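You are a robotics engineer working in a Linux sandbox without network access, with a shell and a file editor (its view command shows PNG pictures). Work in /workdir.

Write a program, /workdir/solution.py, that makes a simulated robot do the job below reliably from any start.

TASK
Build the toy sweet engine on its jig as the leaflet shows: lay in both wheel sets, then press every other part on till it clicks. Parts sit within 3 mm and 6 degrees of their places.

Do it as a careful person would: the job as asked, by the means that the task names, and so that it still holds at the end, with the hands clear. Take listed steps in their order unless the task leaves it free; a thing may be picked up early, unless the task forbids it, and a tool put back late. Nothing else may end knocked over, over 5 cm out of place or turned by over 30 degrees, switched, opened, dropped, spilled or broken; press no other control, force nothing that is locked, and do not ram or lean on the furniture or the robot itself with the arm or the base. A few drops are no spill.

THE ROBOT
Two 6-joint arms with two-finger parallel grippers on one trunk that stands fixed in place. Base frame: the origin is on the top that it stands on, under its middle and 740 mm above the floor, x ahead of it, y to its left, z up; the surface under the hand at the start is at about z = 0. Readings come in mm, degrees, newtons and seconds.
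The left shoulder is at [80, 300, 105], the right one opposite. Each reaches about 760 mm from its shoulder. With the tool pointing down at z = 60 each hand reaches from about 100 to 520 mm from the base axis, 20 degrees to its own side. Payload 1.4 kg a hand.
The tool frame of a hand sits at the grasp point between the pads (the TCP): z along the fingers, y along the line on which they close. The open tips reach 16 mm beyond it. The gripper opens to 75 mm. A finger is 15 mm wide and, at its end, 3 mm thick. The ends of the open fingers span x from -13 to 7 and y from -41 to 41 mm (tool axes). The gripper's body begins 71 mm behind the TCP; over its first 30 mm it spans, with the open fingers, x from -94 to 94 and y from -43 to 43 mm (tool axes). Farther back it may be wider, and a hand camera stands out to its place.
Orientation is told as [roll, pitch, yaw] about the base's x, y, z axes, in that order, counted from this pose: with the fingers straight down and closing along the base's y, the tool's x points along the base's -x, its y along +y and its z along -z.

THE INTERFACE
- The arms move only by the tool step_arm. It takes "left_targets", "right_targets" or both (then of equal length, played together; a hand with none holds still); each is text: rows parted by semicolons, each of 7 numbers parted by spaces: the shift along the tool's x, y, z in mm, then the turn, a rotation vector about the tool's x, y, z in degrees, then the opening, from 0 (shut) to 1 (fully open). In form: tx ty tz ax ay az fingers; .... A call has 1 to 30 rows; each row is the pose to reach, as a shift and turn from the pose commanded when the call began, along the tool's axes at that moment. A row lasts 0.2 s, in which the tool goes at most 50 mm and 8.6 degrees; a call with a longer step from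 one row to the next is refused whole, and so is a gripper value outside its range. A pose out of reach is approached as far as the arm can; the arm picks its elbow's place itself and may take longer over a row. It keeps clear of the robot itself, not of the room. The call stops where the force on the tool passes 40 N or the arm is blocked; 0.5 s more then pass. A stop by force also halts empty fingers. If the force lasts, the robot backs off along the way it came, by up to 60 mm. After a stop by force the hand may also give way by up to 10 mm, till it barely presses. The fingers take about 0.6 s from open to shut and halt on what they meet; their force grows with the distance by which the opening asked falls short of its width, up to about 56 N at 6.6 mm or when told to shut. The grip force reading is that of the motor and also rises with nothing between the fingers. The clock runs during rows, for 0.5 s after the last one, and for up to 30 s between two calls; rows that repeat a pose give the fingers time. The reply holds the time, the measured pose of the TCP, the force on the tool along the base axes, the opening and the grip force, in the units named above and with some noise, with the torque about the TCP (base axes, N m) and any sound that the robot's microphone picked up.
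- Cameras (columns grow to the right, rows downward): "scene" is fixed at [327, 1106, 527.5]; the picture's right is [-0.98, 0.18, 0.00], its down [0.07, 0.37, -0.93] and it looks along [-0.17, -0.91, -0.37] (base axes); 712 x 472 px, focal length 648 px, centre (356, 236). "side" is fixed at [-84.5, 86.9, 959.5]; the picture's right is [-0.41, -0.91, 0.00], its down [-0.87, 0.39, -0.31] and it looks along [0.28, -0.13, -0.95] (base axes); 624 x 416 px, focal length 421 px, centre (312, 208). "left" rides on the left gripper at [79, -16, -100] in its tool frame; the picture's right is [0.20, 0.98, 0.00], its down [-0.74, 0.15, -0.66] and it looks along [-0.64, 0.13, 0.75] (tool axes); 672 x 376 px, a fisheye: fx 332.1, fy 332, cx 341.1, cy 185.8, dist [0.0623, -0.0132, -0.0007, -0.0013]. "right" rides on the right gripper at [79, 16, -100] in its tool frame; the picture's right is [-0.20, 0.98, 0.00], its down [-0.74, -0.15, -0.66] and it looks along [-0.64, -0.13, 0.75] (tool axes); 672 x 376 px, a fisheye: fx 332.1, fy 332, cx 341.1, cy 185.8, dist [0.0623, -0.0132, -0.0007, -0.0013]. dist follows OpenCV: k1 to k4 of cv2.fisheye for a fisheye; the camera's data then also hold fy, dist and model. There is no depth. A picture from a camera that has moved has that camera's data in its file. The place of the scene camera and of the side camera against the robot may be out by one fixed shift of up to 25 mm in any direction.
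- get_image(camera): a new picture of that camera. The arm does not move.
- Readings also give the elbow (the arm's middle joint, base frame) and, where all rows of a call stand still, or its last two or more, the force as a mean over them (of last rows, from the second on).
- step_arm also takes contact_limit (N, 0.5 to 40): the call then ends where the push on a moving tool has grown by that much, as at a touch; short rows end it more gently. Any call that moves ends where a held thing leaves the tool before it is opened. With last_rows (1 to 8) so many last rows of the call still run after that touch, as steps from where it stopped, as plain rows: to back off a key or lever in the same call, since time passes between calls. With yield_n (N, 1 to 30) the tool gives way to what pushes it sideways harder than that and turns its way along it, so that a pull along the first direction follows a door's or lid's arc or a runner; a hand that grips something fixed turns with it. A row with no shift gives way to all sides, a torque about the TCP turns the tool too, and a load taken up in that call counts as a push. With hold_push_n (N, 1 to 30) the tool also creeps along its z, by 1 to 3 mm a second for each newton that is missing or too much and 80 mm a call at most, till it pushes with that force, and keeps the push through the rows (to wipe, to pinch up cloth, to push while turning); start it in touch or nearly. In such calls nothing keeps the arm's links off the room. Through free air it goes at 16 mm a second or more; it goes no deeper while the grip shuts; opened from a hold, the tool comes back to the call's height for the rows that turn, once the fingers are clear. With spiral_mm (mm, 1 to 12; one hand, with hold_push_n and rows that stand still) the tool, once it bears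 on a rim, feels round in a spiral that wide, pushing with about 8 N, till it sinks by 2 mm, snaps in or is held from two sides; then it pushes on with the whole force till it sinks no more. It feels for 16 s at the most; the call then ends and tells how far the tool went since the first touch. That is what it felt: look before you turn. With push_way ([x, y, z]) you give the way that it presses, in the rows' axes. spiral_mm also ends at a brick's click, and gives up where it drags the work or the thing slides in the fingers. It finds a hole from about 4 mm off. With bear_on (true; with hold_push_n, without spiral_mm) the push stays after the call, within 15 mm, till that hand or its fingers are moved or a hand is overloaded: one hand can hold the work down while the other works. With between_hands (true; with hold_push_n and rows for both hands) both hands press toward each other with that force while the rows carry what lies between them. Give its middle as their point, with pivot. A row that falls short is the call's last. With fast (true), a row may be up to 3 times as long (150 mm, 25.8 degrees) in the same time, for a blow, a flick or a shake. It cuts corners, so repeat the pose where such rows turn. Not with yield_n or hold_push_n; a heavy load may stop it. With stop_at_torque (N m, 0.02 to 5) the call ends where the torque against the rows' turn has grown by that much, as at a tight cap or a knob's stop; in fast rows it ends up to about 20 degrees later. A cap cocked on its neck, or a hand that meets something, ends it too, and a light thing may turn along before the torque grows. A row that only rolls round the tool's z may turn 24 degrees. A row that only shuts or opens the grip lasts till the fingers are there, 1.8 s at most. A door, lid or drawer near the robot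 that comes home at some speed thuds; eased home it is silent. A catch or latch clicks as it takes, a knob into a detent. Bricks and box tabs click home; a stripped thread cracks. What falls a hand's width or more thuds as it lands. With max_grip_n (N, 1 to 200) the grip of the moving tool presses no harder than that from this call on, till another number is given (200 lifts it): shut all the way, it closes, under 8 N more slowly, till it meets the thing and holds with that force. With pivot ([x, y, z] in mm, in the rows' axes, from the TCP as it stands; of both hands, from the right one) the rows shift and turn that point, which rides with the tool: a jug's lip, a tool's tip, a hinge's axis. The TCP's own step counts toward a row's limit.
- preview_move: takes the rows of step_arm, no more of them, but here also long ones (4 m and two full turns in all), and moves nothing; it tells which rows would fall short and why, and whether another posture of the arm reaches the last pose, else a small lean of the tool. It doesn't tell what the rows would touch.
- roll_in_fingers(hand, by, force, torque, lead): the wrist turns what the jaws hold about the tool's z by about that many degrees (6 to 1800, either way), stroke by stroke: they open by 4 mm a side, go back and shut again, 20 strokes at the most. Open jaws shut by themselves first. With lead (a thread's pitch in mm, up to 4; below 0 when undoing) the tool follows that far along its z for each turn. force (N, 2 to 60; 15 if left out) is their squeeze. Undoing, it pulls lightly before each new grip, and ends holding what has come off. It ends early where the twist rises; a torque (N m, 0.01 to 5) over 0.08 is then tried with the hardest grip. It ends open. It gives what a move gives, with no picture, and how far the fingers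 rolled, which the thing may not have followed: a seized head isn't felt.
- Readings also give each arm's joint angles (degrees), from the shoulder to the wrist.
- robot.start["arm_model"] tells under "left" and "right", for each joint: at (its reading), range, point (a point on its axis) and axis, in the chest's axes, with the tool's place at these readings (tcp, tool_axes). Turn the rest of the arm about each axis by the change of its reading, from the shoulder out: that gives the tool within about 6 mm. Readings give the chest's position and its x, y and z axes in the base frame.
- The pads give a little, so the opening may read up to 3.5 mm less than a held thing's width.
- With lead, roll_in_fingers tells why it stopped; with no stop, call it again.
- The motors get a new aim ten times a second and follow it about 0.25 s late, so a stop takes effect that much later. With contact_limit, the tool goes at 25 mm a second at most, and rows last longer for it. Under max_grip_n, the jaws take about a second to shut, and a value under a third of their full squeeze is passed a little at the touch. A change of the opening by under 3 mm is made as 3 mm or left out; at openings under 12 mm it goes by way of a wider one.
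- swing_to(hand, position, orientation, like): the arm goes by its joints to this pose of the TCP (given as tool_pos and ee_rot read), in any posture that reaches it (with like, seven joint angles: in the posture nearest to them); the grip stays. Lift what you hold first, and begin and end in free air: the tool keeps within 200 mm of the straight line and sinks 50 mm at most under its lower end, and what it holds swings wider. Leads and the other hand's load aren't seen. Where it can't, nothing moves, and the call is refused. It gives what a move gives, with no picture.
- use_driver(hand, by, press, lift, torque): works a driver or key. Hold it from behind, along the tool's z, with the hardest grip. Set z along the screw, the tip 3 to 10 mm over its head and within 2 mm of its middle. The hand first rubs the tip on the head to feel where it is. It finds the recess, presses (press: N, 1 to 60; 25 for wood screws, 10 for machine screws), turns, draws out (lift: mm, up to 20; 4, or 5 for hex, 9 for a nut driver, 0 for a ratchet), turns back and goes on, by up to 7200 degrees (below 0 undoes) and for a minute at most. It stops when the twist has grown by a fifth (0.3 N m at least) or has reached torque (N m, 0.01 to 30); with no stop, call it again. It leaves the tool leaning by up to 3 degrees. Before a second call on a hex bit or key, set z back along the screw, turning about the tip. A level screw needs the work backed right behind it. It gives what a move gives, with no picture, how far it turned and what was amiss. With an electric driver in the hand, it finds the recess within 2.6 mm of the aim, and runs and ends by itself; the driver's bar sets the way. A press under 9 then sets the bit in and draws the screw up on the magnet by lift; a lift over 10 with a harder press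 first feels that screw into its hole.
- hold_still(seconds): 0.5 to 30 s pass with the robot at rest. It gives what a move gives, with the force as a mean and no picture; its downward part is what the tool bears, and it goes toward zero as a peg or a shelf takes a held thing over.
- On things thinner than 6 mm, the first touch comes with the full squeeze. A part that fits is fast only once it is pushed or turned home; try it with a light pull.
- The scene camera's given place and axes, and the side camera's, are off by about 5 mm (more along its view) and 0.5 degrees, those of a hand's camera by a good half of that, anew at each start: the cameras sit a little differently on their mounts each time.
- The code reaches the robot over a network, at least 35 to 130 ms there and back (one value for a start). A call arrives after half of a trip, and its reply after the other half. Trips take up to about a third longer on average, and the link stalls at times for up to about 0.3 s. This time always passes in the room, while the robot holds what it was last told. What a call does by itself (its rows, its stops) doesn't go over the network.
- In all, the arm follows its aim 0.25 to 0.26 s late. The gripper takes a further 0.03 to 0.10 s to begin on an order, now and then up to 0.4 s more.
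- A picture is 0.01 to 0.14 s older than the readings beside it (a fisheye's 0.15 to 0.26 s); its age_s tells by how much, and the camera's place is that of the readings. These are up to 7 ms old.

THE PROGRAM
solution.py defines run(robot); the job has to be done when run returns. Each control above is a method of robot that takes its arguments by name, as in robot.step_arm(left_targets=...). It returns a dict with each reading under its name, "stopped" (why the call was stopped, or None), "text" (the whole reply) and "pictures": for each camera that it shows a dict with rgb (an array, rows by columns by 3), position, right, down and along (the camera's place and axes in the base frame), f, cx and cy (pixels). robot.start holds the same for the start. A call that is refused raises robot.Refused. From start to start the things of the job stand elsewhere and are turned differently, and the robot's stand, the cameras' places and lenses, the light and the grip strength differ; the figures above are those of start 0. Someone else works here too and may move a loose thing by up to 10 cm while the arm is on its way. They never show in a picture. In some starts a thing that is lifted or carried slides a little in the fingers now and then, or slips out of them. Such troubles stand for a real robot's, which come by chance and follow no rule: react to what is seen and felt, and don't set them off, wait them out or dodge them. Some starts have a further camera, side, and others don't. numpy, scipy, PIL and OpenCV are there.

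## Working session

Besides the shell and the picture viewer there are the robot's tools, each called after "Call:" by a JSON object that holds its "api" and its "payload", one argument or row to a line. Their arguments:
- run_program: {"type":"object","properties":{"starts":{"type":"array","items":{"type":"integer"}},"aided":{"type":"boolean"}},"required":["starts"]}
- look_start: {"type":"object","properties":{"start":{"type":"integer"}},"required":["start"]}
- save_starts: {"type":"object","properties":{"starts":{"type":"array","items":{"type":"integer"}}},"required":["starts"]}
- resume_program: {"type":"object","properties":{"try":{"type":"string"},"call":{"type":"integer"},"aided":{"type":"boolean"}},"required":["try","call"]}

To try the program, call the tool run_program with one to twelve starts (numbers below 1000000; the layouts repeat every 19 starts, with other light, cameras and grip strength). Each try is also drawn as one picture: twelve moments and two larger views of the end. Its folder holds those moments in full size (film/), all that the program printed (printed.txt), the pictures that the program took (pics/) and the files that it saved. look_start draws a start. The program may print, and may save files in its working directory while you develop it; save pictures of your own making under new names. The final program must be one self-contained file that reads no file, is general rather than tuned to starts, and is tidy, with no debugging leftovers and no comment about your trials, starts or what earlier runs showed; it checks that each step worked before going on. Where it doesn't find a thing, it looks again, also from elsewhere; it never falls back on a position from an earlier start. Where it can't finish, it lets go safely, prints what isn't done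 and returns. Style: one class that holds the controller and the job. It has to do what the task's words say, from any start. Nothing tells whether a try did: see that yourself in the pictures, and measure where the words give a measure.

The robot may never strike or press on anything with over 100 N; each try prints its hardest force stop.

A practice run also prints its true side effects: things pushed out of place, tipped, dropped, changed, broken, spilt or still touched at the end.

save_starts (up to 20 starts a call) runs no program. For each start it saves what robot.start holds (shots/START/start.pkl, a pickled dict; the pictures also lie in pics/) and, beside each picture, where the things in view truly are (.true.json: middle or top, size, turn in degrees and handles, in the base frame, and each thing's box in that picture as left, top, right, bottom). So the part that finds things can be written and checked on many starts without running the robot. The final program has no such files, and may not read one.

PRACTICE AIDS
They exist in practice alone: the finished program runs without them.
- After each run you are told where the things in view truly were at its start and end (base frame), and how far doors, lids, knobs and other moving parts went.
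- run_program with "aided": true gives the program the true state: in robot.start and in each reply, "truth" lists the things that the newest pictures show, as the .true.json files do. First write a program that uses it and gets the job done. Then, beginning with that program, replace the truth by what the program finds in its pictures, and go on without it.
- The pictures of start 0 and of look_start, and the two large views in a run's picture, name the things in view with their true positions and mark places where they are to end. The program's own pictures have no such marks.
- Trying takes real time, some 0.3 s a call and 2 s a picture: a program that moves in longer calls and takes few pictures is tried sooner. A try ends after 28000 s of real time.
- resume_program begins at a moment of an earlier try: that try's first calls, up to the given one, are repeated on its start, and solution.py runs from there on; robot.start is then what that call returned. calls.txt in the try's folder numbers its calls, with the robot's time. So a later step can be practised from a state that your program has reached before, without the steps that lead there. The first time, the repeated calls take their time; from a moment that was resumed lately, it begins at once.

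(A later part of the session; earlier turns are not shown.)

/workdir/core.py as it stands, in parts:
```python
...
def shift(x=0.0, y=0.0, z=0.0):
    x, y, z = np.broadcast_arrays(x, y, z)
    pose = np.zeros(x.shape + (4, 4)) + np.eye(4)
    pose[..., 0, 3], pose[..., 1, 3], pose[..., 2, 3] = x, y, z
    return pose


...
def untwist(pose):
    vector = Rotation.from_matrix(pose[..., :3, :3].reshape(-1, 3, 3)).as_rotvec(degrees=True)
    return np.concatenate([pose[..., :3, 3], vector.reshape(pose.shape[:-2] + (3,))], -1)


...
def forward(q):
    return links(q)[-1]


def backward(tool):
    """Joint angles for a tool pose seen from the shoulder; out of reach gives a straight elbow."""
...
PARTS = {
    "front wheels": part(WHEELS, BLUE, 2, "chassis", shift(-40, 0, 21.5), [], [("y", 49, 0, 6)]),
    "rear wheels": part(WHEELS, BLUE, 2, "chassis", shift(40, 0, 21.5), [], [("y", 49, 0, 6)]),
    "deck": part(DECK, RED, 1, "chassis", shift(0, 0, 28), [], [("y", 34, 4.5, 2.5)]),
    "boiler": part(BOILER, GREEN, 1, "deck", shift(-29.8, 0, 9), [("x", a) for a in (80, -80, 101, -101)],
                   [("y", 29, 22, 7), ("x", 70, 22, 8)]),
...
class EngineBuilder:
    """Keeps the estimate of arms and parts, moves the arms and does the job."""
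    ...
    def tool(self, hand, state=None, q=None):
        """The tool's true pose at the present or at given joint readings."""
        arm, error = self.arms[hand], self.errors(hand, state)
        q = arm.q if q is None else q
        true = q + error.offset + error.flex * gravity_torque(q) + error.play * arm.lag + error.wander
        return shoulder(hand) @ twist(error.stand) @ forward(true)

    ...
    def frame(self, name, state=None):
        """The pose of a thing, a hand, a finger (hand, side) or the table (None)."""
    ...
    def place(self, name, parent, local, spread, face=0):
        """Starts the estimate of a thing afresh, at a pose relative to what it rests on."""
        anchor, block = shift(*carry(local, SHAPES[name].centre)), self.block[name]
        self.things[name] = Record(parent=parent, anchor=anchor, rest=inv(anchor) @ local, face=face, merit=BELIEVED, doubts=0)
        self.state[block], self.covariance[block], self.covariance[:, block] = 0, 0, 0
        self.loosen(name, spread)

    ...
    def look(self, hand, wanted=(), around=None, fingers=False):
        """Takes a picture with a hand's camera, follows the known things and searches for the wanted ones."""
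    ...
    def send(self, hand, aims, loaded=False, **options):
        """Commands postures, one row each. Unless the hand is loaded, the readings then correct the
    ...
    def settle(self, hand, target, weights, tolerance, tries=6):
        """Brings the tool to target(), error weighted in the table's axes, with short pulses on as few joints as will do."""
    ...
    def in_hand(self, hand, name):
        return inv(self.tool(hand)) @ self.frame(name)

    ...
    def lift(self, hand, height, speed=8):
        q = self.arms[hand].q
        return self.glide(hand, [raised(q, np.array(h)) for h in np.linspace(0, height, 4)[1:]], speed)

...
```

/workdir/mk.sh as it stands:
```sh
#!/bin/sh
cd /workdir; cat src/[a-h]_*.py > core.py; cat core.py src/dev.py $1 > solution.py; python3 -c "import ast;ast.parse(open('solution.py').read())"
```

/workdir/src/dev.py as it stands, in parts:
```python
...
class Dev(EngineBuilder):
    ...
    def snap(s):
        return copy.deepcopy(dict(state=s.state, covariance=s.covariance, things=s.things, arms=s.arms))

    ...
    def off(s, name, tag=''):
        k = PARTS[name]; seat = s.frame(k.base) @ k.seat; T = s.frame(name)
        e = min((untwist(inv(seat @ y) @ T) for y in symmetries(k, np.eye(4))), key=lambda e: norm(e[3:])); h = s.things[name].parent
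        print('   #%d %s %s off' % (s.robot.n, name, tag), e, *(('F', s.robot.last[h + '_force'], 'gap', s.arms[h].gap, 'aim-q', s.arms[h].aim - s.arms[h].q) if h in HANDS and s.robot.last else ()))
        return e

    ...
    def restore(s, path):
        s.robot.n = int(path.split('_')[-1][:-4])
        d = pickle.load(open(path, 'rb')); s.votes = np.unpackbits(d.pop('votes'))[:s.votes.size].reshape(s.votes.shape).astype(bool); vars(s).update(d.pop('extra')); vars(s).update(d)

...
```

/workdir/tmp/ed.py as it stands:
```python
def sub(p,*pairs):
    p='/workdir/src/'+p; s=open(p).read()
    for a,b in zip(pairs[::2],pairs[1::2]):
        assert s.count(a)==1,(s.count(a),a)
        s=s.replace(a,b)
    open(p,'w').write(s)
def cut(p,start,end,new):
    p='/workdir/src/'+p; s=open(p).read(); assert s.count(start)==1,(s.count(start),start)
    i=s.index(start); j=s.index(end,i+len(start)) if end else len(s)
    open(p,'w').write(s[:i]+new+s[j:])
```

```bash
cd /workdir && cat runs/011_start9/printed.txt | sed -E 's/ [a-z ]{3,5}:[0-9.]+\(0\.[0-2]\)//g' | cut -c1-180
```

```text
   #127 rear wheels  off [ 0.3   0.26 14.15 -0.06 -0.28  0.12] F [3.4, -7.0, 0.7] gap 48.2 aim-q [ 0.01 -0.02  0.03 -0.04  0.02  0.01]
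   #128 rear wheels  off [ 0.22  0.26 13.6  -0.09 -0.27  0.1 ] F [-0.8, 0.0, 1.3] gap 48.2 aim-q [ 0.06  1.69 -0.14  0.15 -0.04 -0.04]
   #129 rear wheels  off [-0.11  0.15 13.45 -0.11 -0.18  0.09] F [-1.5, 2.3, 0.7] gap 48.2 aim-q [ 0.04  1.85 -0.18  0.09 -0.   -0.05]
   #130 rear wheels  off [-0.29  0.13 13.46 -0.11 -0.14  0.09] F [-2.9, 2.8, 0.5] gap 48.2 aim-q [ 0.05  1.81 -0.18  0.02  0.03 -0.05]
   #131 rear wheels  off [-0.38  0.06 12.88 -0.15 -0.09  0.11] F [-0.9, 1.8, 1.5] gap 48.2 aim-q [ 0.07  1.88 -0.24  0.12 -0.   -0.03]
   #132 rear wheels  off [-0.38  0.06 12.88 -0.15 -0.09  0.11] F [-0.9, 1.1, 1.7] gap 48.2 aim-q [ 0.07  1.84 -0.24  0.12 -0.   -0.03]
  look 0 #133 l 0.4s cab:0.81 chimn:0.71 chass:0.76(0.5) jig:0.87(0.3) deck:0.84 roof:0.94(0.4) rear :0.67 | new []
   #133 rear wheels seen off [-0.06 -0.16 12.88 -0.16 -0.13  0.07] F [-0.9, 1.1, 1.7] gap 48.2 aim-q [ 0.04  1.74 -0.03 -0.   -0.05 -0.03]
  look 1 #137 l 0.3s cab:0.79 chimn:0.73 chass:0.68 jig:0.89(0.3) deck:0.68 roof:0.90(0.4) rear :0.20 | new []
   #137 rear wheels left off [-0.06 -0.14 12.87 -0.16 -0.11  0.07]
      TRUE wheel set [252.0, 60.0, 21.0] -87.0 11
      TRUE wheel set [258.0, -19.0, 21.0] -86.0 11
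      TRUE engine chassis [255.0, 27.0, 24.0] -85.0 0
  PLAN deck face 0 0.2s ('left', 'w', 34, 'tilt 0', 'pick tilt 0', 'to face', 0, array([360., 190.,   0.]), 'cost 7.9')
  look 2 #140 l 0.5s cab:0.82 chimn:0.70 chass:0.69(0.5) jig:0.65(0.3) deck:0.79 roof:0.84(0.3) front:0.60 rear :0.05 | new []
   settle [ 0.9  -0.79  1.24 -0.06 -0.43 -0.35] -> 1.69 in 6
  look 3 #149 l 0.4s chass:0.51(0.3) jig:0.50(0.4) deck:0.70 bunke:0.76(0.3) front:0.37(0.4) rear :0.04 | new []
  look 4 #151 l 0.3s chass:0.62(0.5) jig:0.58(0.3) deck:0.61 front:0.52 rear :0.05 | new []
take None
      TRUE engine deck [409.0, 29.0, 34.0] 94.0 0
      TRUE engine chassis [255.0, 27.0, 24.0] -85.0 0
in hand [-1.05  0.18 -0.47  2.2   2.01 -0.28] 33.3 26.5
  look 5 #154 l 0.2s deck:0.85 | new []
   settle [-0.98  1.66 -3.44  0.4   0.37  0.35] -> 0.38 in 2
  look 6 #163 l 0.5s deck:0.90 bunke:0.57 | new []
put None
      TRUE engine deck [360.0, 186.0, 8.0] 60.0 0
      TRUE engine chassis [255.0, 27.0, 24.0] -85.0 0
  PLAN deck face 0 0.1s ('left', 'w', 34, 'tilt 0', 'pick tilt 0', 'to face', None, array([254.,  23.,  28.]), 'cost 1.3')
  look 7 #167 l 0.2s deck:0.88 | new []
   settle [-3.68  0.49 -2.52  0.25  0.65 -0.24] -> 1.25 in 6
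  look 8 #176 l 0.1s deck:0.91 | new []
  look 9 #178 l 0.1s deck:0.88 | new []
take None
      TRUE engine deck [360.0, 186.0, 34.0] 60.0 1
      TRUE engine chassis [255.0, 27.0, 24.0] -85.0 0
in hand [-2.02 -0.03 -0.78 -0.59  2.7  -0.04] 33.1 30.1
travel True
   #181 deck hover off [-2.96  0.56 25.17  0.27  0.57 -0.68] F [0.4, 1.0, 3.2] gap 33.1 aim-q [-0.3   1.16  0.89 -1.11  1.02  0.72]
  look 10 #182 l 0.4s cab:0.86 deck:0.91 bunke:0.81 roof:0.88(0.4) front:0.49(0.3) | new []
   #182 deck seen off [-4.54 -0.14 25.25  0.25  0.9  -0.69] F [0.4, 1.0, 3.2] gap 33.1 aim-q [-0.31  1.14  1.02 -1.09  0.94  0.72]
   #183 deck lowered off [ 1.61  0.7  10.8   0.25 -0.27  0.04] F [0.7, -0.5, 2.6] gap 33.1 aim-q [-0.12  1.14  0.98 -0.97  0.99 -0.71]
  look 11 #184 l 0.3s cab:0.87 deck:0.88 bunke:0.76 roof:0.86(0.4) front:0.44(0.3) | new []
   #184 deck seen off [ 2.52  0.93 10.62  0.38 -0.45  0.15] F [0.7, -0.5, 2.6] gap 33.1 aim-q [-0.15  1.09  1.11 -1.01  0.93 -0.72]
   settle [-1.01  2.3  -1.61  0.41  0.42 -0.15] -> 0.34 in 2
   #186 deck settled off [-0.    0.33  8.92  0.12  0.36 -0.15] F [-0.7, -0.1, -0.3] gap 33.1 aim-q [-0.   -0.06  0.01  0.02  0.05 -0.13]
  look 12 #187 l 0.3s cab:0.85 deck:0.86 bunke:0.75 roof:0.86(0.3) front:0.61(0.4) | new []
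   #187 deck seen off [-0.44 -0.35  8.53  0.01  0.46 -0.13] F [-0.7, -0.1, -0.3] gap 33.1 aim-q [-0.09 -0.04  0.07 -0.02 -0.07 -0.14]
   settle [ 0.39 -0.26  0.49 -0.46 -0.03  0.13] -> 0.51 in 2
   #189 deck settled off [-0.5  -0.17  8.18  0.03  0.49 -0.27] F [1.0, -1.8, 0.7] gap 33.1 aim-q [-0.03  0.01 -0.01  0.01  0.01  0.07]
  look 13 #190 l 0.3s cab:0.85 deck:0.87 bunke:0.77 roof:0.87(0.3) front:0.55(0.4) | new []
   #190 deck seen off [-0.41 -0.24  8.42  0.07  0.46 -0.27] F [1.0, -1.8, 0.7] gap 33.1 aim-q [-0.07 -0.01  0.12 -0.1  -0.04  0.09]
   settle [ 0.3  -0.24  0.6  -0.46  0.03  0.27] -> 0.52 in 2
   #192 deck settled off [-0.54 -0.02  8.23  0.09  0.48 -0.39] F [-0.5, -0.7, -1.5] gap 33.1 aim-q [ 0.   -0.17  0.02 -0.01  0.    0.  ]
  look 14 #193 l 0.3s cab:0.86 deck:0.86 bunke:0.76 roof:0.88(0.3) front:0.50(0.4) | new []
   #193 deck seen off [-0.42 -0.07  8.47  0.11  0.44 -0.47] F [-0.5, -0.7, -1.5] gap 33.1 aim-q [-0.07 -0.21  0.12 -0.06 -0.09 -0.03]
   settle [ 0.15 -0.26  0.55 -0.44  0.07  0.47] -> 0.52 in 2
   #195 deck settled off [-0.54 -0.14  8.26  0.13  0.48  0.01] F [0.0, -1.0, 1.3] gap 33.1 aim-q [ 0.    0.    0.01 -0.03  0.   -0.01]
  look 15 #196 l 0.3s cab:0.85 deck:0.87 bunke:0.76 roof:0.86(0.3) front:0.53(0.4) | new []
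   #196 deck seen off [-0.26 -0.44  8.38  0.1   0.43  0.1 ] F [0.0, -1.0, 1.3] gap 33.1 aim-q [-0.01  0.02  0.08 -0.11 -0.1   0.01]
   settle [ 0.49 -0.08  0.63 -0.44  0.06 -0.11] -> 0.32 in 1
   #197 deck settled off [-0.22  0.08  8.39  0.15  0.42 -0.39] F [-0.4, 0.7, -1.6] gap 33.1 aim-q [ 0.01 -0.   -0.04  0.03  0.03  0.04]
  look 16 #198 l 0.3s cab:0.86 deck:0.87 bunke:0.76 roof:0.86(0.3) front:0.58(0.4) | new []
   #198 deck seen off [-0.22  0.1   8.26  0.15  0.44 -0.51] F [-0.4, 0.7, -1.6] gap 33.1 aim-q [-0.    0.04 -0.02 -0.03 -0.03  0.03]
   settle [-0.01 -0.07  0.76 -0.45  0.11  0.51] -> 0.37 in 0
   #198 deck settled off [-0.22  0.1   8.26  0.15  0.44 -0.51] F [-0.4, 0.7, -1.6] gap 33.1 aim-q [-0.    0.04 -0.02 -0.03 -0.03  0.03]
  look 17 #199 l 0.3s cab:0.85 deck:0.87 bunke:0.76 roof:0.85(0.3) front:0.58(0.4) | new []
   #199 deck seen off [-0.22  0.09  8.29  0.17  0.44 -0.52] F [-0.4, 0.7, -1.6] gap 33.1 aim-q [-0.    0.04 -0.02 -0.03 -0.03  0.03]
   settle [ 0.   -0.08  0.73 -0.45  0.13  0.52] -> 0.36 in 0
   #199 deck settled off [-0.22  0.09  8.29  0.17  0.44 -0.52] F [-0.4, 0.7, -1.6] gap 33.1 aim-q [-0.    0.04 -0.02 -0.03 -0.03  0.03]
  look 18 #200 l 0.3s cab:0.85 deck:0.86 bunke:0.75 roof:0.83(0.3) front:0.55(0.4) | new []
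   #200 deck seen off [-0.22  0.09  8.3   0.18  0.43 -0.52] F [-0.4, 0.7, -1.6] gap 33.1 aim-q [-0.    0.04 -0.02 -0.03 -0.03  0.03]
   settle [ 0.01 -0.08  0.72 -0.45  0.15  0.52] -> 0.36 in 0
   #200 deck settled off [-0.22  0.09  8.3   0.18  0.43 -0.52] F [-0.4, 0.7, -1.6] gap 33.1 aim-q [-0.    0.04 -0.02 -0.03 -0.03  0.03]
  look 19 #201 l 0.3s cab:0.85 deck:0.86 bunke:0.75 roof:0.84(0.3) front:0.57(0.4) | new []
   #201 deck seen off [-0.22  0.09  8.3   0.19  0.43 -0.53] F [-0.4, 0.7, -1.6] gap 33.1 aim-q [-0.    0.04 -0.02 -0.03 -0.03  0.03]
   settle [ 0.01 -0.08  0.71 -0.45  0.15  0.53] -> 0.37 in 0
   #201 deck settled off [-0.22  0.09  8.3   0.19  0.43 -0.53] F [-0.4, 0.7, -1.6] gap 33.1 aim-q [-0.    0.04 -0.02 -0.03 -0.03  0.03]
  look 20 #202 l 0.3s cab:0.86 deck:0.86 bunke:0.76 roof:0.84(0.3) front:0.55(0.4) | new []
   #202 deck seen off [-0.23  0.08  8.31  0.2   0.43 -0.53] F [-0.4, 0.7, -1.6] gap 33.1 aim-q [-0.    0.04 -0.02 -0.03 -0.03  0.03]
   settle [ 0.02 -0.09  0.7  -0.45  0.17  0.53] -> 0.37 in 0
   #202 deck settled off [-0.23  0.08  8.31  0.2   0.43 -0.53] F [-0.4, 0.7, -1.6] gap 33.1 aim-q [-0.    0.04 -0.02 -0.03 -0.03  0.03]
== checkpoint deck hover call 202 real 82s
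   #203 deck sunk off [-0.38  0.08  7.54  0.17  0.54 -0.6 ] F [-2.5, 3.7, -0.4] gap 33.1 aim-q [-0.07  1.26 -0.11  0.05  0.02 -0.04]
   #204 deck sunk off [-0.64 -0.11  6.67  0.09  0.67 -0.6 ] F [-2.6, 5.8, -0.4] gap 33.1 aim-q [-0.07  1.36 -0.15  0.09 -0.03 -0.05]
   #205 deck sunk off [-0.66 -0.19  6.46  0.07  0.7  -0.59] F [-1.1, 1.9, 0.5] gap 33.1 aim-q [-0.14  1.45 -0.12  0.1  -0.03 -0.02]
   #206 deck sunk off [-0.68 -0.2   6.19  0.05  0.73 -0.57] F [-1.6, 2.7, 1.3] gap 33.1 aim-q [-0.13  1.44 -0.11  0.13 -0.03 -0.  ]
   #207 deck sunk off [-0.68 -0.2   6.19  0.05  0.73 -0.57] F [-1.0, 2.2, 1.1] gap 33.1 aim-q [-0.13  1.49 -0.11  0.13 -0.03 -0.  ]
   #208 deck sunk off [-0.68 -0.2   6.19  0.05  0.73 -0.57] F [-2.2, 1.8, 1.4] gap 33.1 aim-q [-0.13  1.49 -0.11  0.13 -0.03 -0.  ]
   #209 deck sunk off [-0.68 -0.2   6.19  0.05  0.73 -0.57] F [-1.3, 2.2, 1.0] gap 33.1 aim-q [-0.13  1.49 -0.11  0.13 -0.03 -0.  ]
  look 21 #210 l 0.3s cab:0.86 deck:0.88 bunke:0.76 roof:0.88(0.3) front:0.59(0.4) | new []
   #210 deck seen off [-0.59 -0.13  6.29  0.07  0.7  -0.56] F [-1.3, 2.2, 1.0] gap 33.1 aim-q [-0.16  1.51 -0.08  0.08 -0.09 -0.01]
      TRUE engine deck [255.0, 21.0, 42.0] -86.0 1
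      TRUE engine chassis [255.0, 27.0, 24.0] -85.0 0
== checkpoint deck touch call 210 real 89s
   #211 deck pressed off [-0.8   0.    5.63  0.07  0.78 -0.57] F [-0.4, 1.3, 2.2] gap 33.1 aim-q [-0.06  1.6   0.41 -0.6   0.02 -0.04]
   #212 deck pressed off [-1.26 -0.32  2.34 -0.07  1.02 -0.53] F [0.5, 0.1, 3.0] gap 33.1 aim-q [-0.09  1.51  0.68 -0.9  -0.03  0.02]
   #213 deck pressed off [-0.86 -0.05  1.95  0.    0.92 -0.48] F [1.2, -0.4, 4.7] gap 33.1 aim-q [-0.04  1.74  1.22 -1.54  0.02  0.07]
   #214 deck pressed off [-0.14  0.25  1.39  0.06  0.74 -0.59] F [0.8, 0.4, 7.7] gap 33.1 aim-q [-0.08  1.98  1.71 -2.09 -0.07 -0.06]
   #215 deck pressed off [ 0.06  0.42  1.08  0.11  0.71 -0.51] F [1.0, -2.4, 11.2] gap 33.1 aim-q [-0.08  2.2   2.26 -2.82  0.03  0.05]
   #216 deck pressed off [-0.28  0.26  0.07  0.08  0.76 -0.47] F [1.8, -3.0, 12.8] gap 33.1 aim-q [-0.03  2.5   2.61 -3.47  0.03  0.09]
   #217 {'heard': 'snap'}
   #217 deck pressed off [-0.68  0.07 -1.19  0.05  0.82 -0.51] F [2.0, -3.3, 15.5] gap 33.1 aim-q [-0.09  2.81  2.9  -4.07  0.02  0.04]
   #218 deck pressed off [-0.85 -0.   -1.92  0.12  0.69 -0.5 ] F [1.6, -3.1, 18.8] gap 33.1 aim-q [-0.08  3.33  3.06 -4.53  0.03  0.05]
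   #219 deck pressed off [-0.8  -0.1  -2.13  0.17  0.51 -0.52] F [1.6, -3.2, 19.2] gap 33.1 aim-q [-0.11  3.8   3.32 -5.07 -0.06  0.03]
   #220 deck pressed off [-0.81 -0.11 -1.98  0.18  0.49 -0.45] F [0.9, -2.6, 21.0] gap 33.1 aim-q [-0.02  4.09  3.86 -5.89 -0.05  0.12]
  look 22 #221 l 0.4s cab:0.84 deck:0.87 bunke:0.75 roof:0.80(0.3) front:0.56(0.5) rear :0.05(0.3) | new []
   #221 deck seen off [ 0.21  0.18 -0.48  0.31  0.2  -0.52] F [0.9, -2.6, 21.0] gap 33.1 aim-q [-0.04  4.09  3.86 -5.89 -0.08  0.09]
      TRUE engine deck [255.0, 20.0, 35.0] -86.0 0
      TRUE engine chassis [255.0, 27.0, 24.0] -86.0 0
calls 221 pictures 23 real 100s cpu 9s
```

```bash
cd /workdir
cat > tmp/e4.py <<'E'


def experiment(b):
    b.restore('/workdir/runs/011_start9/cp_202.pkl'); b.quiet = True
    name, h = 'deck', 'left'; kind = PARTS[name]; arm = b.arms[h]
    b.place('rear wheels', 'chassis', PARTS['rear wheels'].seat, (.5, .7, .3, .3, .1, 2))
    for x, y, mode in [(0, 0, 0), (1, 0, 0), (0, 1, 0), (-1, 0, 0), (0, -1, 0), (1.6, 0, 0), (0, 1.6, 0), (-1.6, 0, 0), (0, -1.6, 0), (2.2, 0, 0), (-2.2, 0, 0), (0, 2.5, 1), (2.5, 0, 1), (-2, -2, 1)]:
        print('--- try', x, y)
        target = lambda z=0: b.frame(kind.base) @ shift(x, y, z) @ kind.seat @ inv(b.in_hand(h, name))
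        for k in range(4):
            b.look(h); e = untwist(inv(target()) @ b.tool(h))
            if norm(e[:2]) < .35 or k == 3: break
            EngineBuilder.settle(b, h, lambda: target(9), (1, 1, .3, .4, .4, .4), 0.35, 2)
        b.off(name, 'ready')
        goal = arm.aim.copy(); goal[1] = arm.q[1] + 2.6
        b.send(h, list(np.linspace(arm.aim, goal, 9)[1:]), loaded=True); b.off(name, 'sunk')
        if mode == 0:
            b.send(h, [backward(shift(z=-d) @ forward(arm.aim)) for d in range(1, 9)], loaded=True); b.off(name, 'pressed')
        else:
            r = b.send(h, [arm.aim] * 2, loaded=True, hold_push_n=6, spiral_mm=4); b.off(name, 'spiral'); print(r['time_s'], b.robot.log[-2][3]['time_s'])
        b.look(h); b.off(name, 'seen')
        if any('heard' in l[3] for l in b.robot.log): break
        b.lift(h, 12 - b.off(name)[2], 2)
E
./mk.sh tmp/e4.py
```

```text
(no output)
```

Call:
{"api": "resume_program", "payload": {
  "try": "011_start9",
  "call": 202,
  "aided": true
}}

```text
start 9: the program ran to its end; ended at 534 s after 181 calls; force stops 0; side effects: train deck is still touched; picture: runs/012_start9/film.png
truly, at the start (base frame, mm): wheel set middle [221.0, 199.0, 14.0], turned -82.0 degrees; wheel set middle [311.0, 214.0, 14.0], turned -108.0 degrees; engine deck middle [408.0, 28.0, 8.0], turned 93.0 degrees; sweet-filled boiler middle [249.0, -213.0, 15.0], turned -133.0 degrees; engine cab middle [164.0, -47.0, 16.0], turned 123.0 degrees; cab roof middle [377.0, -91.0, 7.0], turned 81.0 degrees; coal bunker middle [325.0, 89.0, 11.0], turned 67.0 degrees; engine chimney middle [118.0, -147.0, 9.0], turned -2.0 degrees; steam dome middle [164.0, 123.0, 8.0], turned -172.0 degrees; hopper lid middle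 [421.0, 344.0, 15.0], turned -86.0 degrees; straw magazine middle [279.0, 293.0, 32.0], turned 4.0 degrees; spill pan middle [283.0, 369.0, 9.0], turned 4.0 degrees; filling nozzle middle [399.0, 458.0, 20.0], turned -86.0 degrees; filling nozzle middle [353.0, 454.0, 20.0], turned -86.0 degrees; filling nozzle middle [307.0, 451.0, 20.0], turned -86.0 degrees; nozzle drying block middle [307.0, 451.0, 12.0], turned 4.0 degrees
truly, at the end (base frame, mm): wheel set middle [253.0, 61.0, 21.0], turned -86.0 degrees; wheel set middle [254.0, -19.0, 25.0], turned -91.0 degrees; engine deck middle [247.0, 32.0, 44.0], turned -87.0 degrees; sweet-filled boiler middle [249.0, -213.0, 15.0], turned -133.0 degrees; engine cab middle [164.0, -47.0, 16.0], turned 123.0 degrees; cab roof middle [377.0, -91.0, 7.0], turned 81.0 degrees; coal bunker middle [325.0, 89.0, 11.0], turned 67.0 degrees; engine chimney middle [118.0, -147.0, 9.0], turned -2.0 degrees; steam dome middle [164.0, 123.0, 8.0], turned -172.0 degrees; engine chassis middle [255.0, 28.0, 24.0], turned -87.0 degrees; straw magazine middle [279.0, 293.0, 32.0], turned 4.0 degrees; leaflet middle [571.0, -48.0, 133.0], turned -81.0 degrees; spill pan middle [283.0, 369.0, 9.0], turned 4.0 degrees; hopper lid middle [421.0, 344.0, 15.0], turned -86.0 degrees; filling nozzle middle [215.0, 444.0, 20.0], turned -86.0 degrees; filling nozzle middle [261.0, 447.0, 20.0], turned -86.0 degrees
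-3.39 -0.89  6.25 -1.3   1.12 -0.7 ] F [1.3, -1.2, 6.9] gap 33.3 aim-q [ 0.02  2.34  1.26 -1.6  -0.1  -0.05]
   #349 deck  off [-3.39 -0.89  6.25 -1.3   1.12 -0.7 ] F [1.3, -1.2, 6.9] gap 33.3 aim-q [ 0.02  2.34  1.26 -1.6  -0.1  -0.05]
--- try 0 2.5
   #360 deck ready off [ 0.32  2.33 10.04 -1.1   0.39  0.21] F [1.2, -3.4, 1.0] gap 33.3 aim-q [-0.02 -0.08  0.17 -0.12 -0.07 -0.07]
   #361 deck sunk off [-0.17  2.35  6.95 -1.3   0.86  0.17] F [-3.8, 4.0, 2.4] gap 33.3 aim-q [ 0.05  2.02  0.06 -0.07 -0.01 -0.14]
   #362 {'the left tool went since the first touch': [-0.3, 0.0, -1.0]}
   #362 deck spiral off [-0.88  4.49  4.2   0.39 -0.84  0.49] F [-3.1, -3.0, 8.4] gap 33.3 aim-q [0. 0. 0. 0. 0. 0.]
478.6 461.0
   #363 deck seen off [ 0.76  4.42  5.27  0.47 -1.23  0.39] F [-3.1, -3.0, 8.4] gap 33.3 aim-q [ 0.03 -0.03  0.09 -0.04 -0.06  0.01]
   #363 deck  off [ 0.76  4.42  5.27  0.47 -1.23  0.39] F [-3.1, -3.0, 8.4] gap 33.3 aim-q [ 0.03 -0.03  0.09 -0.04 -0.06  0.01]
--- try 2.5 0
   #374 deck ready off [ 1.69  0.81  6.91  0.53 -0.95 -0.26] F [1.2, -1.9, 2.2] gap 33.3 aim-q [-0.05 -0.14  0.1  -0.07 -0.04  0.02]
   #375 deck sunk off [ 1.84  0.97  6.43  0.59 -0.94 -0.32] F [1.5, 3.8, 4.8] gap 33.3 aim-q [-0.02  2.44 -0.08  0.1   0.1  -0.02]
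   #376 {'the left tool went since the first touch': [-0.5, -0.1, -0.7]}
   #376 deck spiral off [ 0.58  1.29  4.64  0.99 -1.26 -0.69] F [0.3, -0.2, 7.9] gap 33.3 aim-q [0. 0. 0. 0. 0. 0.]
509.2 492.0
   #377 deck seen off [ 1.68  1.14  5.24  0.96 -1.54 -0.97] F [0.3, -0.2, 7.9] gap 33.3 aim-q [ 0.01  0.04 -0.    0.04 -0.05  0.01]
   #377 deck  off [ 1.68  1.14  5.24  0.96 -1.54 -0.97] F [0.3, -0.2, 7.9] gap 33.3 aim-q [ 0.01  0.04 -0.    0.04 -0.05  0.01]
--- try -2 -2
   #379 deck ready off [-1.86 -1.72  6.08  0.34 -0.85 -1.11] F [-2.6, 2.4, -1.6] gap 33.3 aim-q [-0.03 -1.31 -1.16  1.11 -0.21 -0.07]
   #380 deck sunk off [-3.02 -2.16  5.79 -0.11  0.04 -1.2 ] F [-2.5, 5.5, 6.3] gap 33.3 aim-q [-0.02  1.69 -0.31  0.01 -0.19 -0.18]
   #381 {'the left tool went since the first touch': [0.1, 0.2, -0.5]}
   #381 deck spiral off [-3.56 -2.26  5.88 -0.05  0.23 -1.5 ] F [-2.1, -0.3, 7.8] gap 33.3 aim-q [0. 0. 0. 0. 0. 0.]
531.1 514.3
   #382 deck seen off [-3.46 -2.42  5.72 -0.06  0.25 -1.63] F [-2.1, -0.3, 7.8] gap 33.3 aim-q [-0.06 -0.05  0.06  0.01 -0.14 -0.03]
   #382 deck  off [-3.46 -2.42  5.72 -0.06  0.25 -1.63] F [-2.1, -0.3, 7.8] gap 33.3 aim-q [-0.06 -0.05  0.06  0.01 -0.14 -0.03]
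calls 383 pictures 65 real 281s cpu 24s
```

```bash
cd /workdir && cat runs/012_start9/printed.txt | grep -v "deck  off" | sed -E 's/gap.*//' | cut -c1-400
```

```text
--- try 0 0
   #212 deck ready off [-0.23 -0.25  8.21  0.17  0.35 -0.92] F [-0.8, 1.9, -0.6] 
   #213 deck sunk off [-0.54 -0.39  5.51 -0.01  0.74 -0.96] F [-1.8, 2.2, 2.8] 
   #214 deck pressed off [-0.59 -0.33  1.68 -0.18  1.07 -0.99] F [-0.4, 0.6, 6.4] 
   #215 deck seen off [-0.3  -0.12  1.57 -0.15  0.99 -0.93] F [-0.4, 0.6, 6.4] 
--- try 1 0
   #226 deck ready off [ 0.86 -0.13  9.53 -0.14  0.96 -0.15] F [-2.4, 1.5, -1.9] 
   #227 deck sunk off [ 0.07 -0.37  5.65 -0.39  1.52 -0.16] F [-1.5, 2.6, 0.7] 
   #228 deck pressed off [-0.07 -0.41  5.18 -0.41  1.57 -0.18] F [-1.1, 1.7, 4.7] 
   #229 deck seen off [ 0.12 -0.51  5.61 -0.42  1.49 -0.15] F [-1.1, 1.7, 4.7] 
--- try 0 1
   #240 deck ready off [-0.5   0.35 10.15 -0.64  1.67 -0.39] F [1.0, -2.4, 0.0] 
   #241 deck sunk off [-1.37  0.14  6.   -0.94  2.35 -0.39] F [-3.1, 3.2, 0.7] 
   #242 deck pressed off [-0.94  0.31  3.47 -1.    2.43 -0.38] F [-0.5, 0.1, 3.7] 
   #243 deck seen off [-0.44  0.24  3.54 -1.01  2.36 -0.36] F [-0.5, 0.1, 3.7] 
--- try -1 0
   #254 deck ready off [-1.2  -0.31 10.09 -0.24  1.04 -0.3 ] F [-1.1, 0.0, 0.9] 
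   #255 deck sunk off [-1.62 -0.46  6.68 -0.49  1.51 -0.34] F [-3.2, 3.4, 1.5] 
   #256 deck pressed off [-1.33 -0.28  2.75 -0.54  1.62 -0.29] F [-0.8, -0.2, 4.6] 
   #257 deck seen off [-0.99 -0.48  2.6  -0.6   1.59 -0.31] F [-0.8, -0.2, 4.6] 
--- try 0 -1
   #268 deck ready off [ 0.02 -1.27  8.26 -0.79  1.56  0.19] F [0.5, -1.6, -1.3] 
   #269 deck sunk off [-0.29 -1.42  6.23 -0.94  1.84  0.21] F [-3.0, 2.5, 2.2] 
   #270 deck pressed off [ 0.   -1.41  5.73 -0.95  1.77  0.21] F [-1.8, 1.3, 5.6] 
   #271 deck seen off [-0.04 -1.55  6.1  -0.97  1.76  0.22] F [-1.8, 1.3, 5.6] 
--- try 1.6 0
   #282 deck ready off [ 0.53  0.91 10.28 -1.15  1.51  0.07] F [0.1, -0.1, -1.2] 
   #283 deck sunk off [-0.53  0.19  6.77 -1.47  2.01  0.06] F [-3.0, 4.9, -0.2] 
   #284 deck pressed off [-0.49 -0.28  5.1  -1.62  2.21  0.14] F [1.3, -0.6, 6.1] 
   #285 deck seen off [-0.   -0.01  5.42 -1.6   2.05  0.09] F [1.3, -0.6, 6.1] 
--- try 0 1.6
   #296 deck ready off [-0.27  0.67 10.68 -1.89  1.94 -0.45] F [0.8, -2.1, -0.2] 
   #297 deck sunk off [-1.25  0.27  5.6  -2.31  2.75 -0.5 ] F [-4.7, 4.2, 0.4] 
   #298 deck pressed off [-0.94  0.29  4.18 -2.36  2.74 -0.53] F [-0.3, 0.9, 2.9] 
   #299 deck seen off [-0.35  0.4   4.42 -2.32  2.62 -0.49] F [-0.3, 0.9, 2.9] 
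--- try -1.6 0
   #310 deck ready off [-1.38 -1.32 10.52 -1.16  0.26  0.35] F [-1.3, 1.2, -1.5] 
   #311 deck sunk off [-2.11 -1.66  6.59 -1.49  0.83  0.31] F [-4.6, 5.0, 1.8] 
   #312 deck pressed off [-2.   -1.65  6.1  -1.5   0.86  0.38] F [-2.4, 2.2, 5.3] 
   #313 deck seen off [-1.86 -1.86  6.31 -1.55  0.81  0.37] F [-2.4, 2.2, 5.3] 
--- try 0 -1.6
   #318 deck ready off [-0.43 -2.4  10.24 -1.8   0.78  0.74] F [1.6, -2.5, 1.6] 
   #319 deck sunk off [-1.   -2.87  6.01 -2.15  1.42  0.74] F [-3.1, 6.6, 2.6] 
   #320 deck pressed off [-0.79 -3.16  5.75 -2.18  1.39  0.65] F [-0.2, 1.4, 6.1] 
   #321 deck seen off [-0.7  -3.08  6.31 -2.17  1.31  0.72] F [-0.2, 1.4, 6.1] 
--- try 2.2 0
   #332 deck ready off [ 2.34 -1.17  8.79 -1.78  0.79  0.46] F [-0.2, 1.3, -0.6] 
   #333 deck sunk off [ 2.76 -0.81  5.79 -2.01  1.35  0.5 ] F [-4.5, 7.9, 2.4] 
   #334 deck pressed off [ 2.8  -0.79  5.6  -2.02  1.37  0.47] F [0.0, -0.3, 7.6] 
   #335 deck seen off [ 2.22 -1.34  6.13 -2.15  1.48  0.46] F [0.0, -0.3, 7.6] 
--- try -2.2 0
   #346 deck ready off [-2.68 -0.55 10.26 -0.98  0.56 -0.72] F [1.5, 0.0, -0.4] 
   #347 deck sunk off [-3.44 -0.73  6.55 -1.25  1.16 -0.68] F [-1.3, 3.1, 2.1] 
   #348 deck pressed off [-3.5  -0.68  6.07 -1.23  1.16 -0.65] F [1.3, -1.2, 6.9] 
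   #349 deck seen off [-3.39 -0.89  6.25 -1.3   1.12 -0.7 ] F [1.3, -1.2, 6.9] 
--- try 0 2.5
   #360 deck ready off [ 0.32  2.33 10.04 -1.1   0.39  0.21] F [1.2, -3.4, 1.0] 
   #361 deck sunk off [-0.17  2.35  6.95 -1.3   0.86  0.17] F [-3.8, 4.0, 2.4] 
   #362 {'the left tool went since the first touch': [-0.3, 0.0, -1.0]}
   #362 deck spiral off [-0.88  4.49  4.2   0.39 -0.84  0.49] F [-3.1, -3.0, 8.4] 
478.6 461.0
   #363 deck seen off [ 0.76  4.42  5.27  0.47 -1.23  0.39] F [-3.1, -3.0, 8.4] 
--- try 2.5 0
   #374 deck ready off [ 1.69  0.81  6.91  0.53 -0.95 -0.26] F [1.2, -1.9, 2.2] 
   #375 deck sunk off [ 1.84  0.97  6.43  0.59 -0.94 -0.32] F [1.5, 3.8, 4.8] 
   #376 {'the left tool went since the first touch': [-0.5, -0.1, -0.7]}
   #376 deck spiral off [ 0.58  1.29  4.64  0.99 -1.26 -0.69] F [0.3, -0.2, 7.9] 
509.2 492.0
   #377 deck seen off [ 1.68  1.14  5.24  0.96 -1.54 -0.97] F [0.3, -0.2, 7.9] 
--- try -2 -2
   #379 deck ready off [-1.86 -1.72  6.08  0.34 -0.85 -1.11] F [-2.6, 2.4, -1.6] 
   #380 deck sunk off [-3.02 -2.16  5.79 -0.11  0.04 -1.2 ] F [-2.5, 5.5, 6.3] 
   #381 {'the left tool went since the first touch': [0.1, 0.2, -0.5]}
   #381 deck spiral off [-3.56 -2.26  5.88 -0.05  0.23 -1.5 ] F [-2.1, -0.3, 7.8] 
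531.1 514.3
   #382 deck seen off [-3.46 -2.42  5.72 -0.06  0.25 -1.63] F [-2.1, -0.3, 7.8] 
calls 383 pictures 65 real 281s cpu 24s
```

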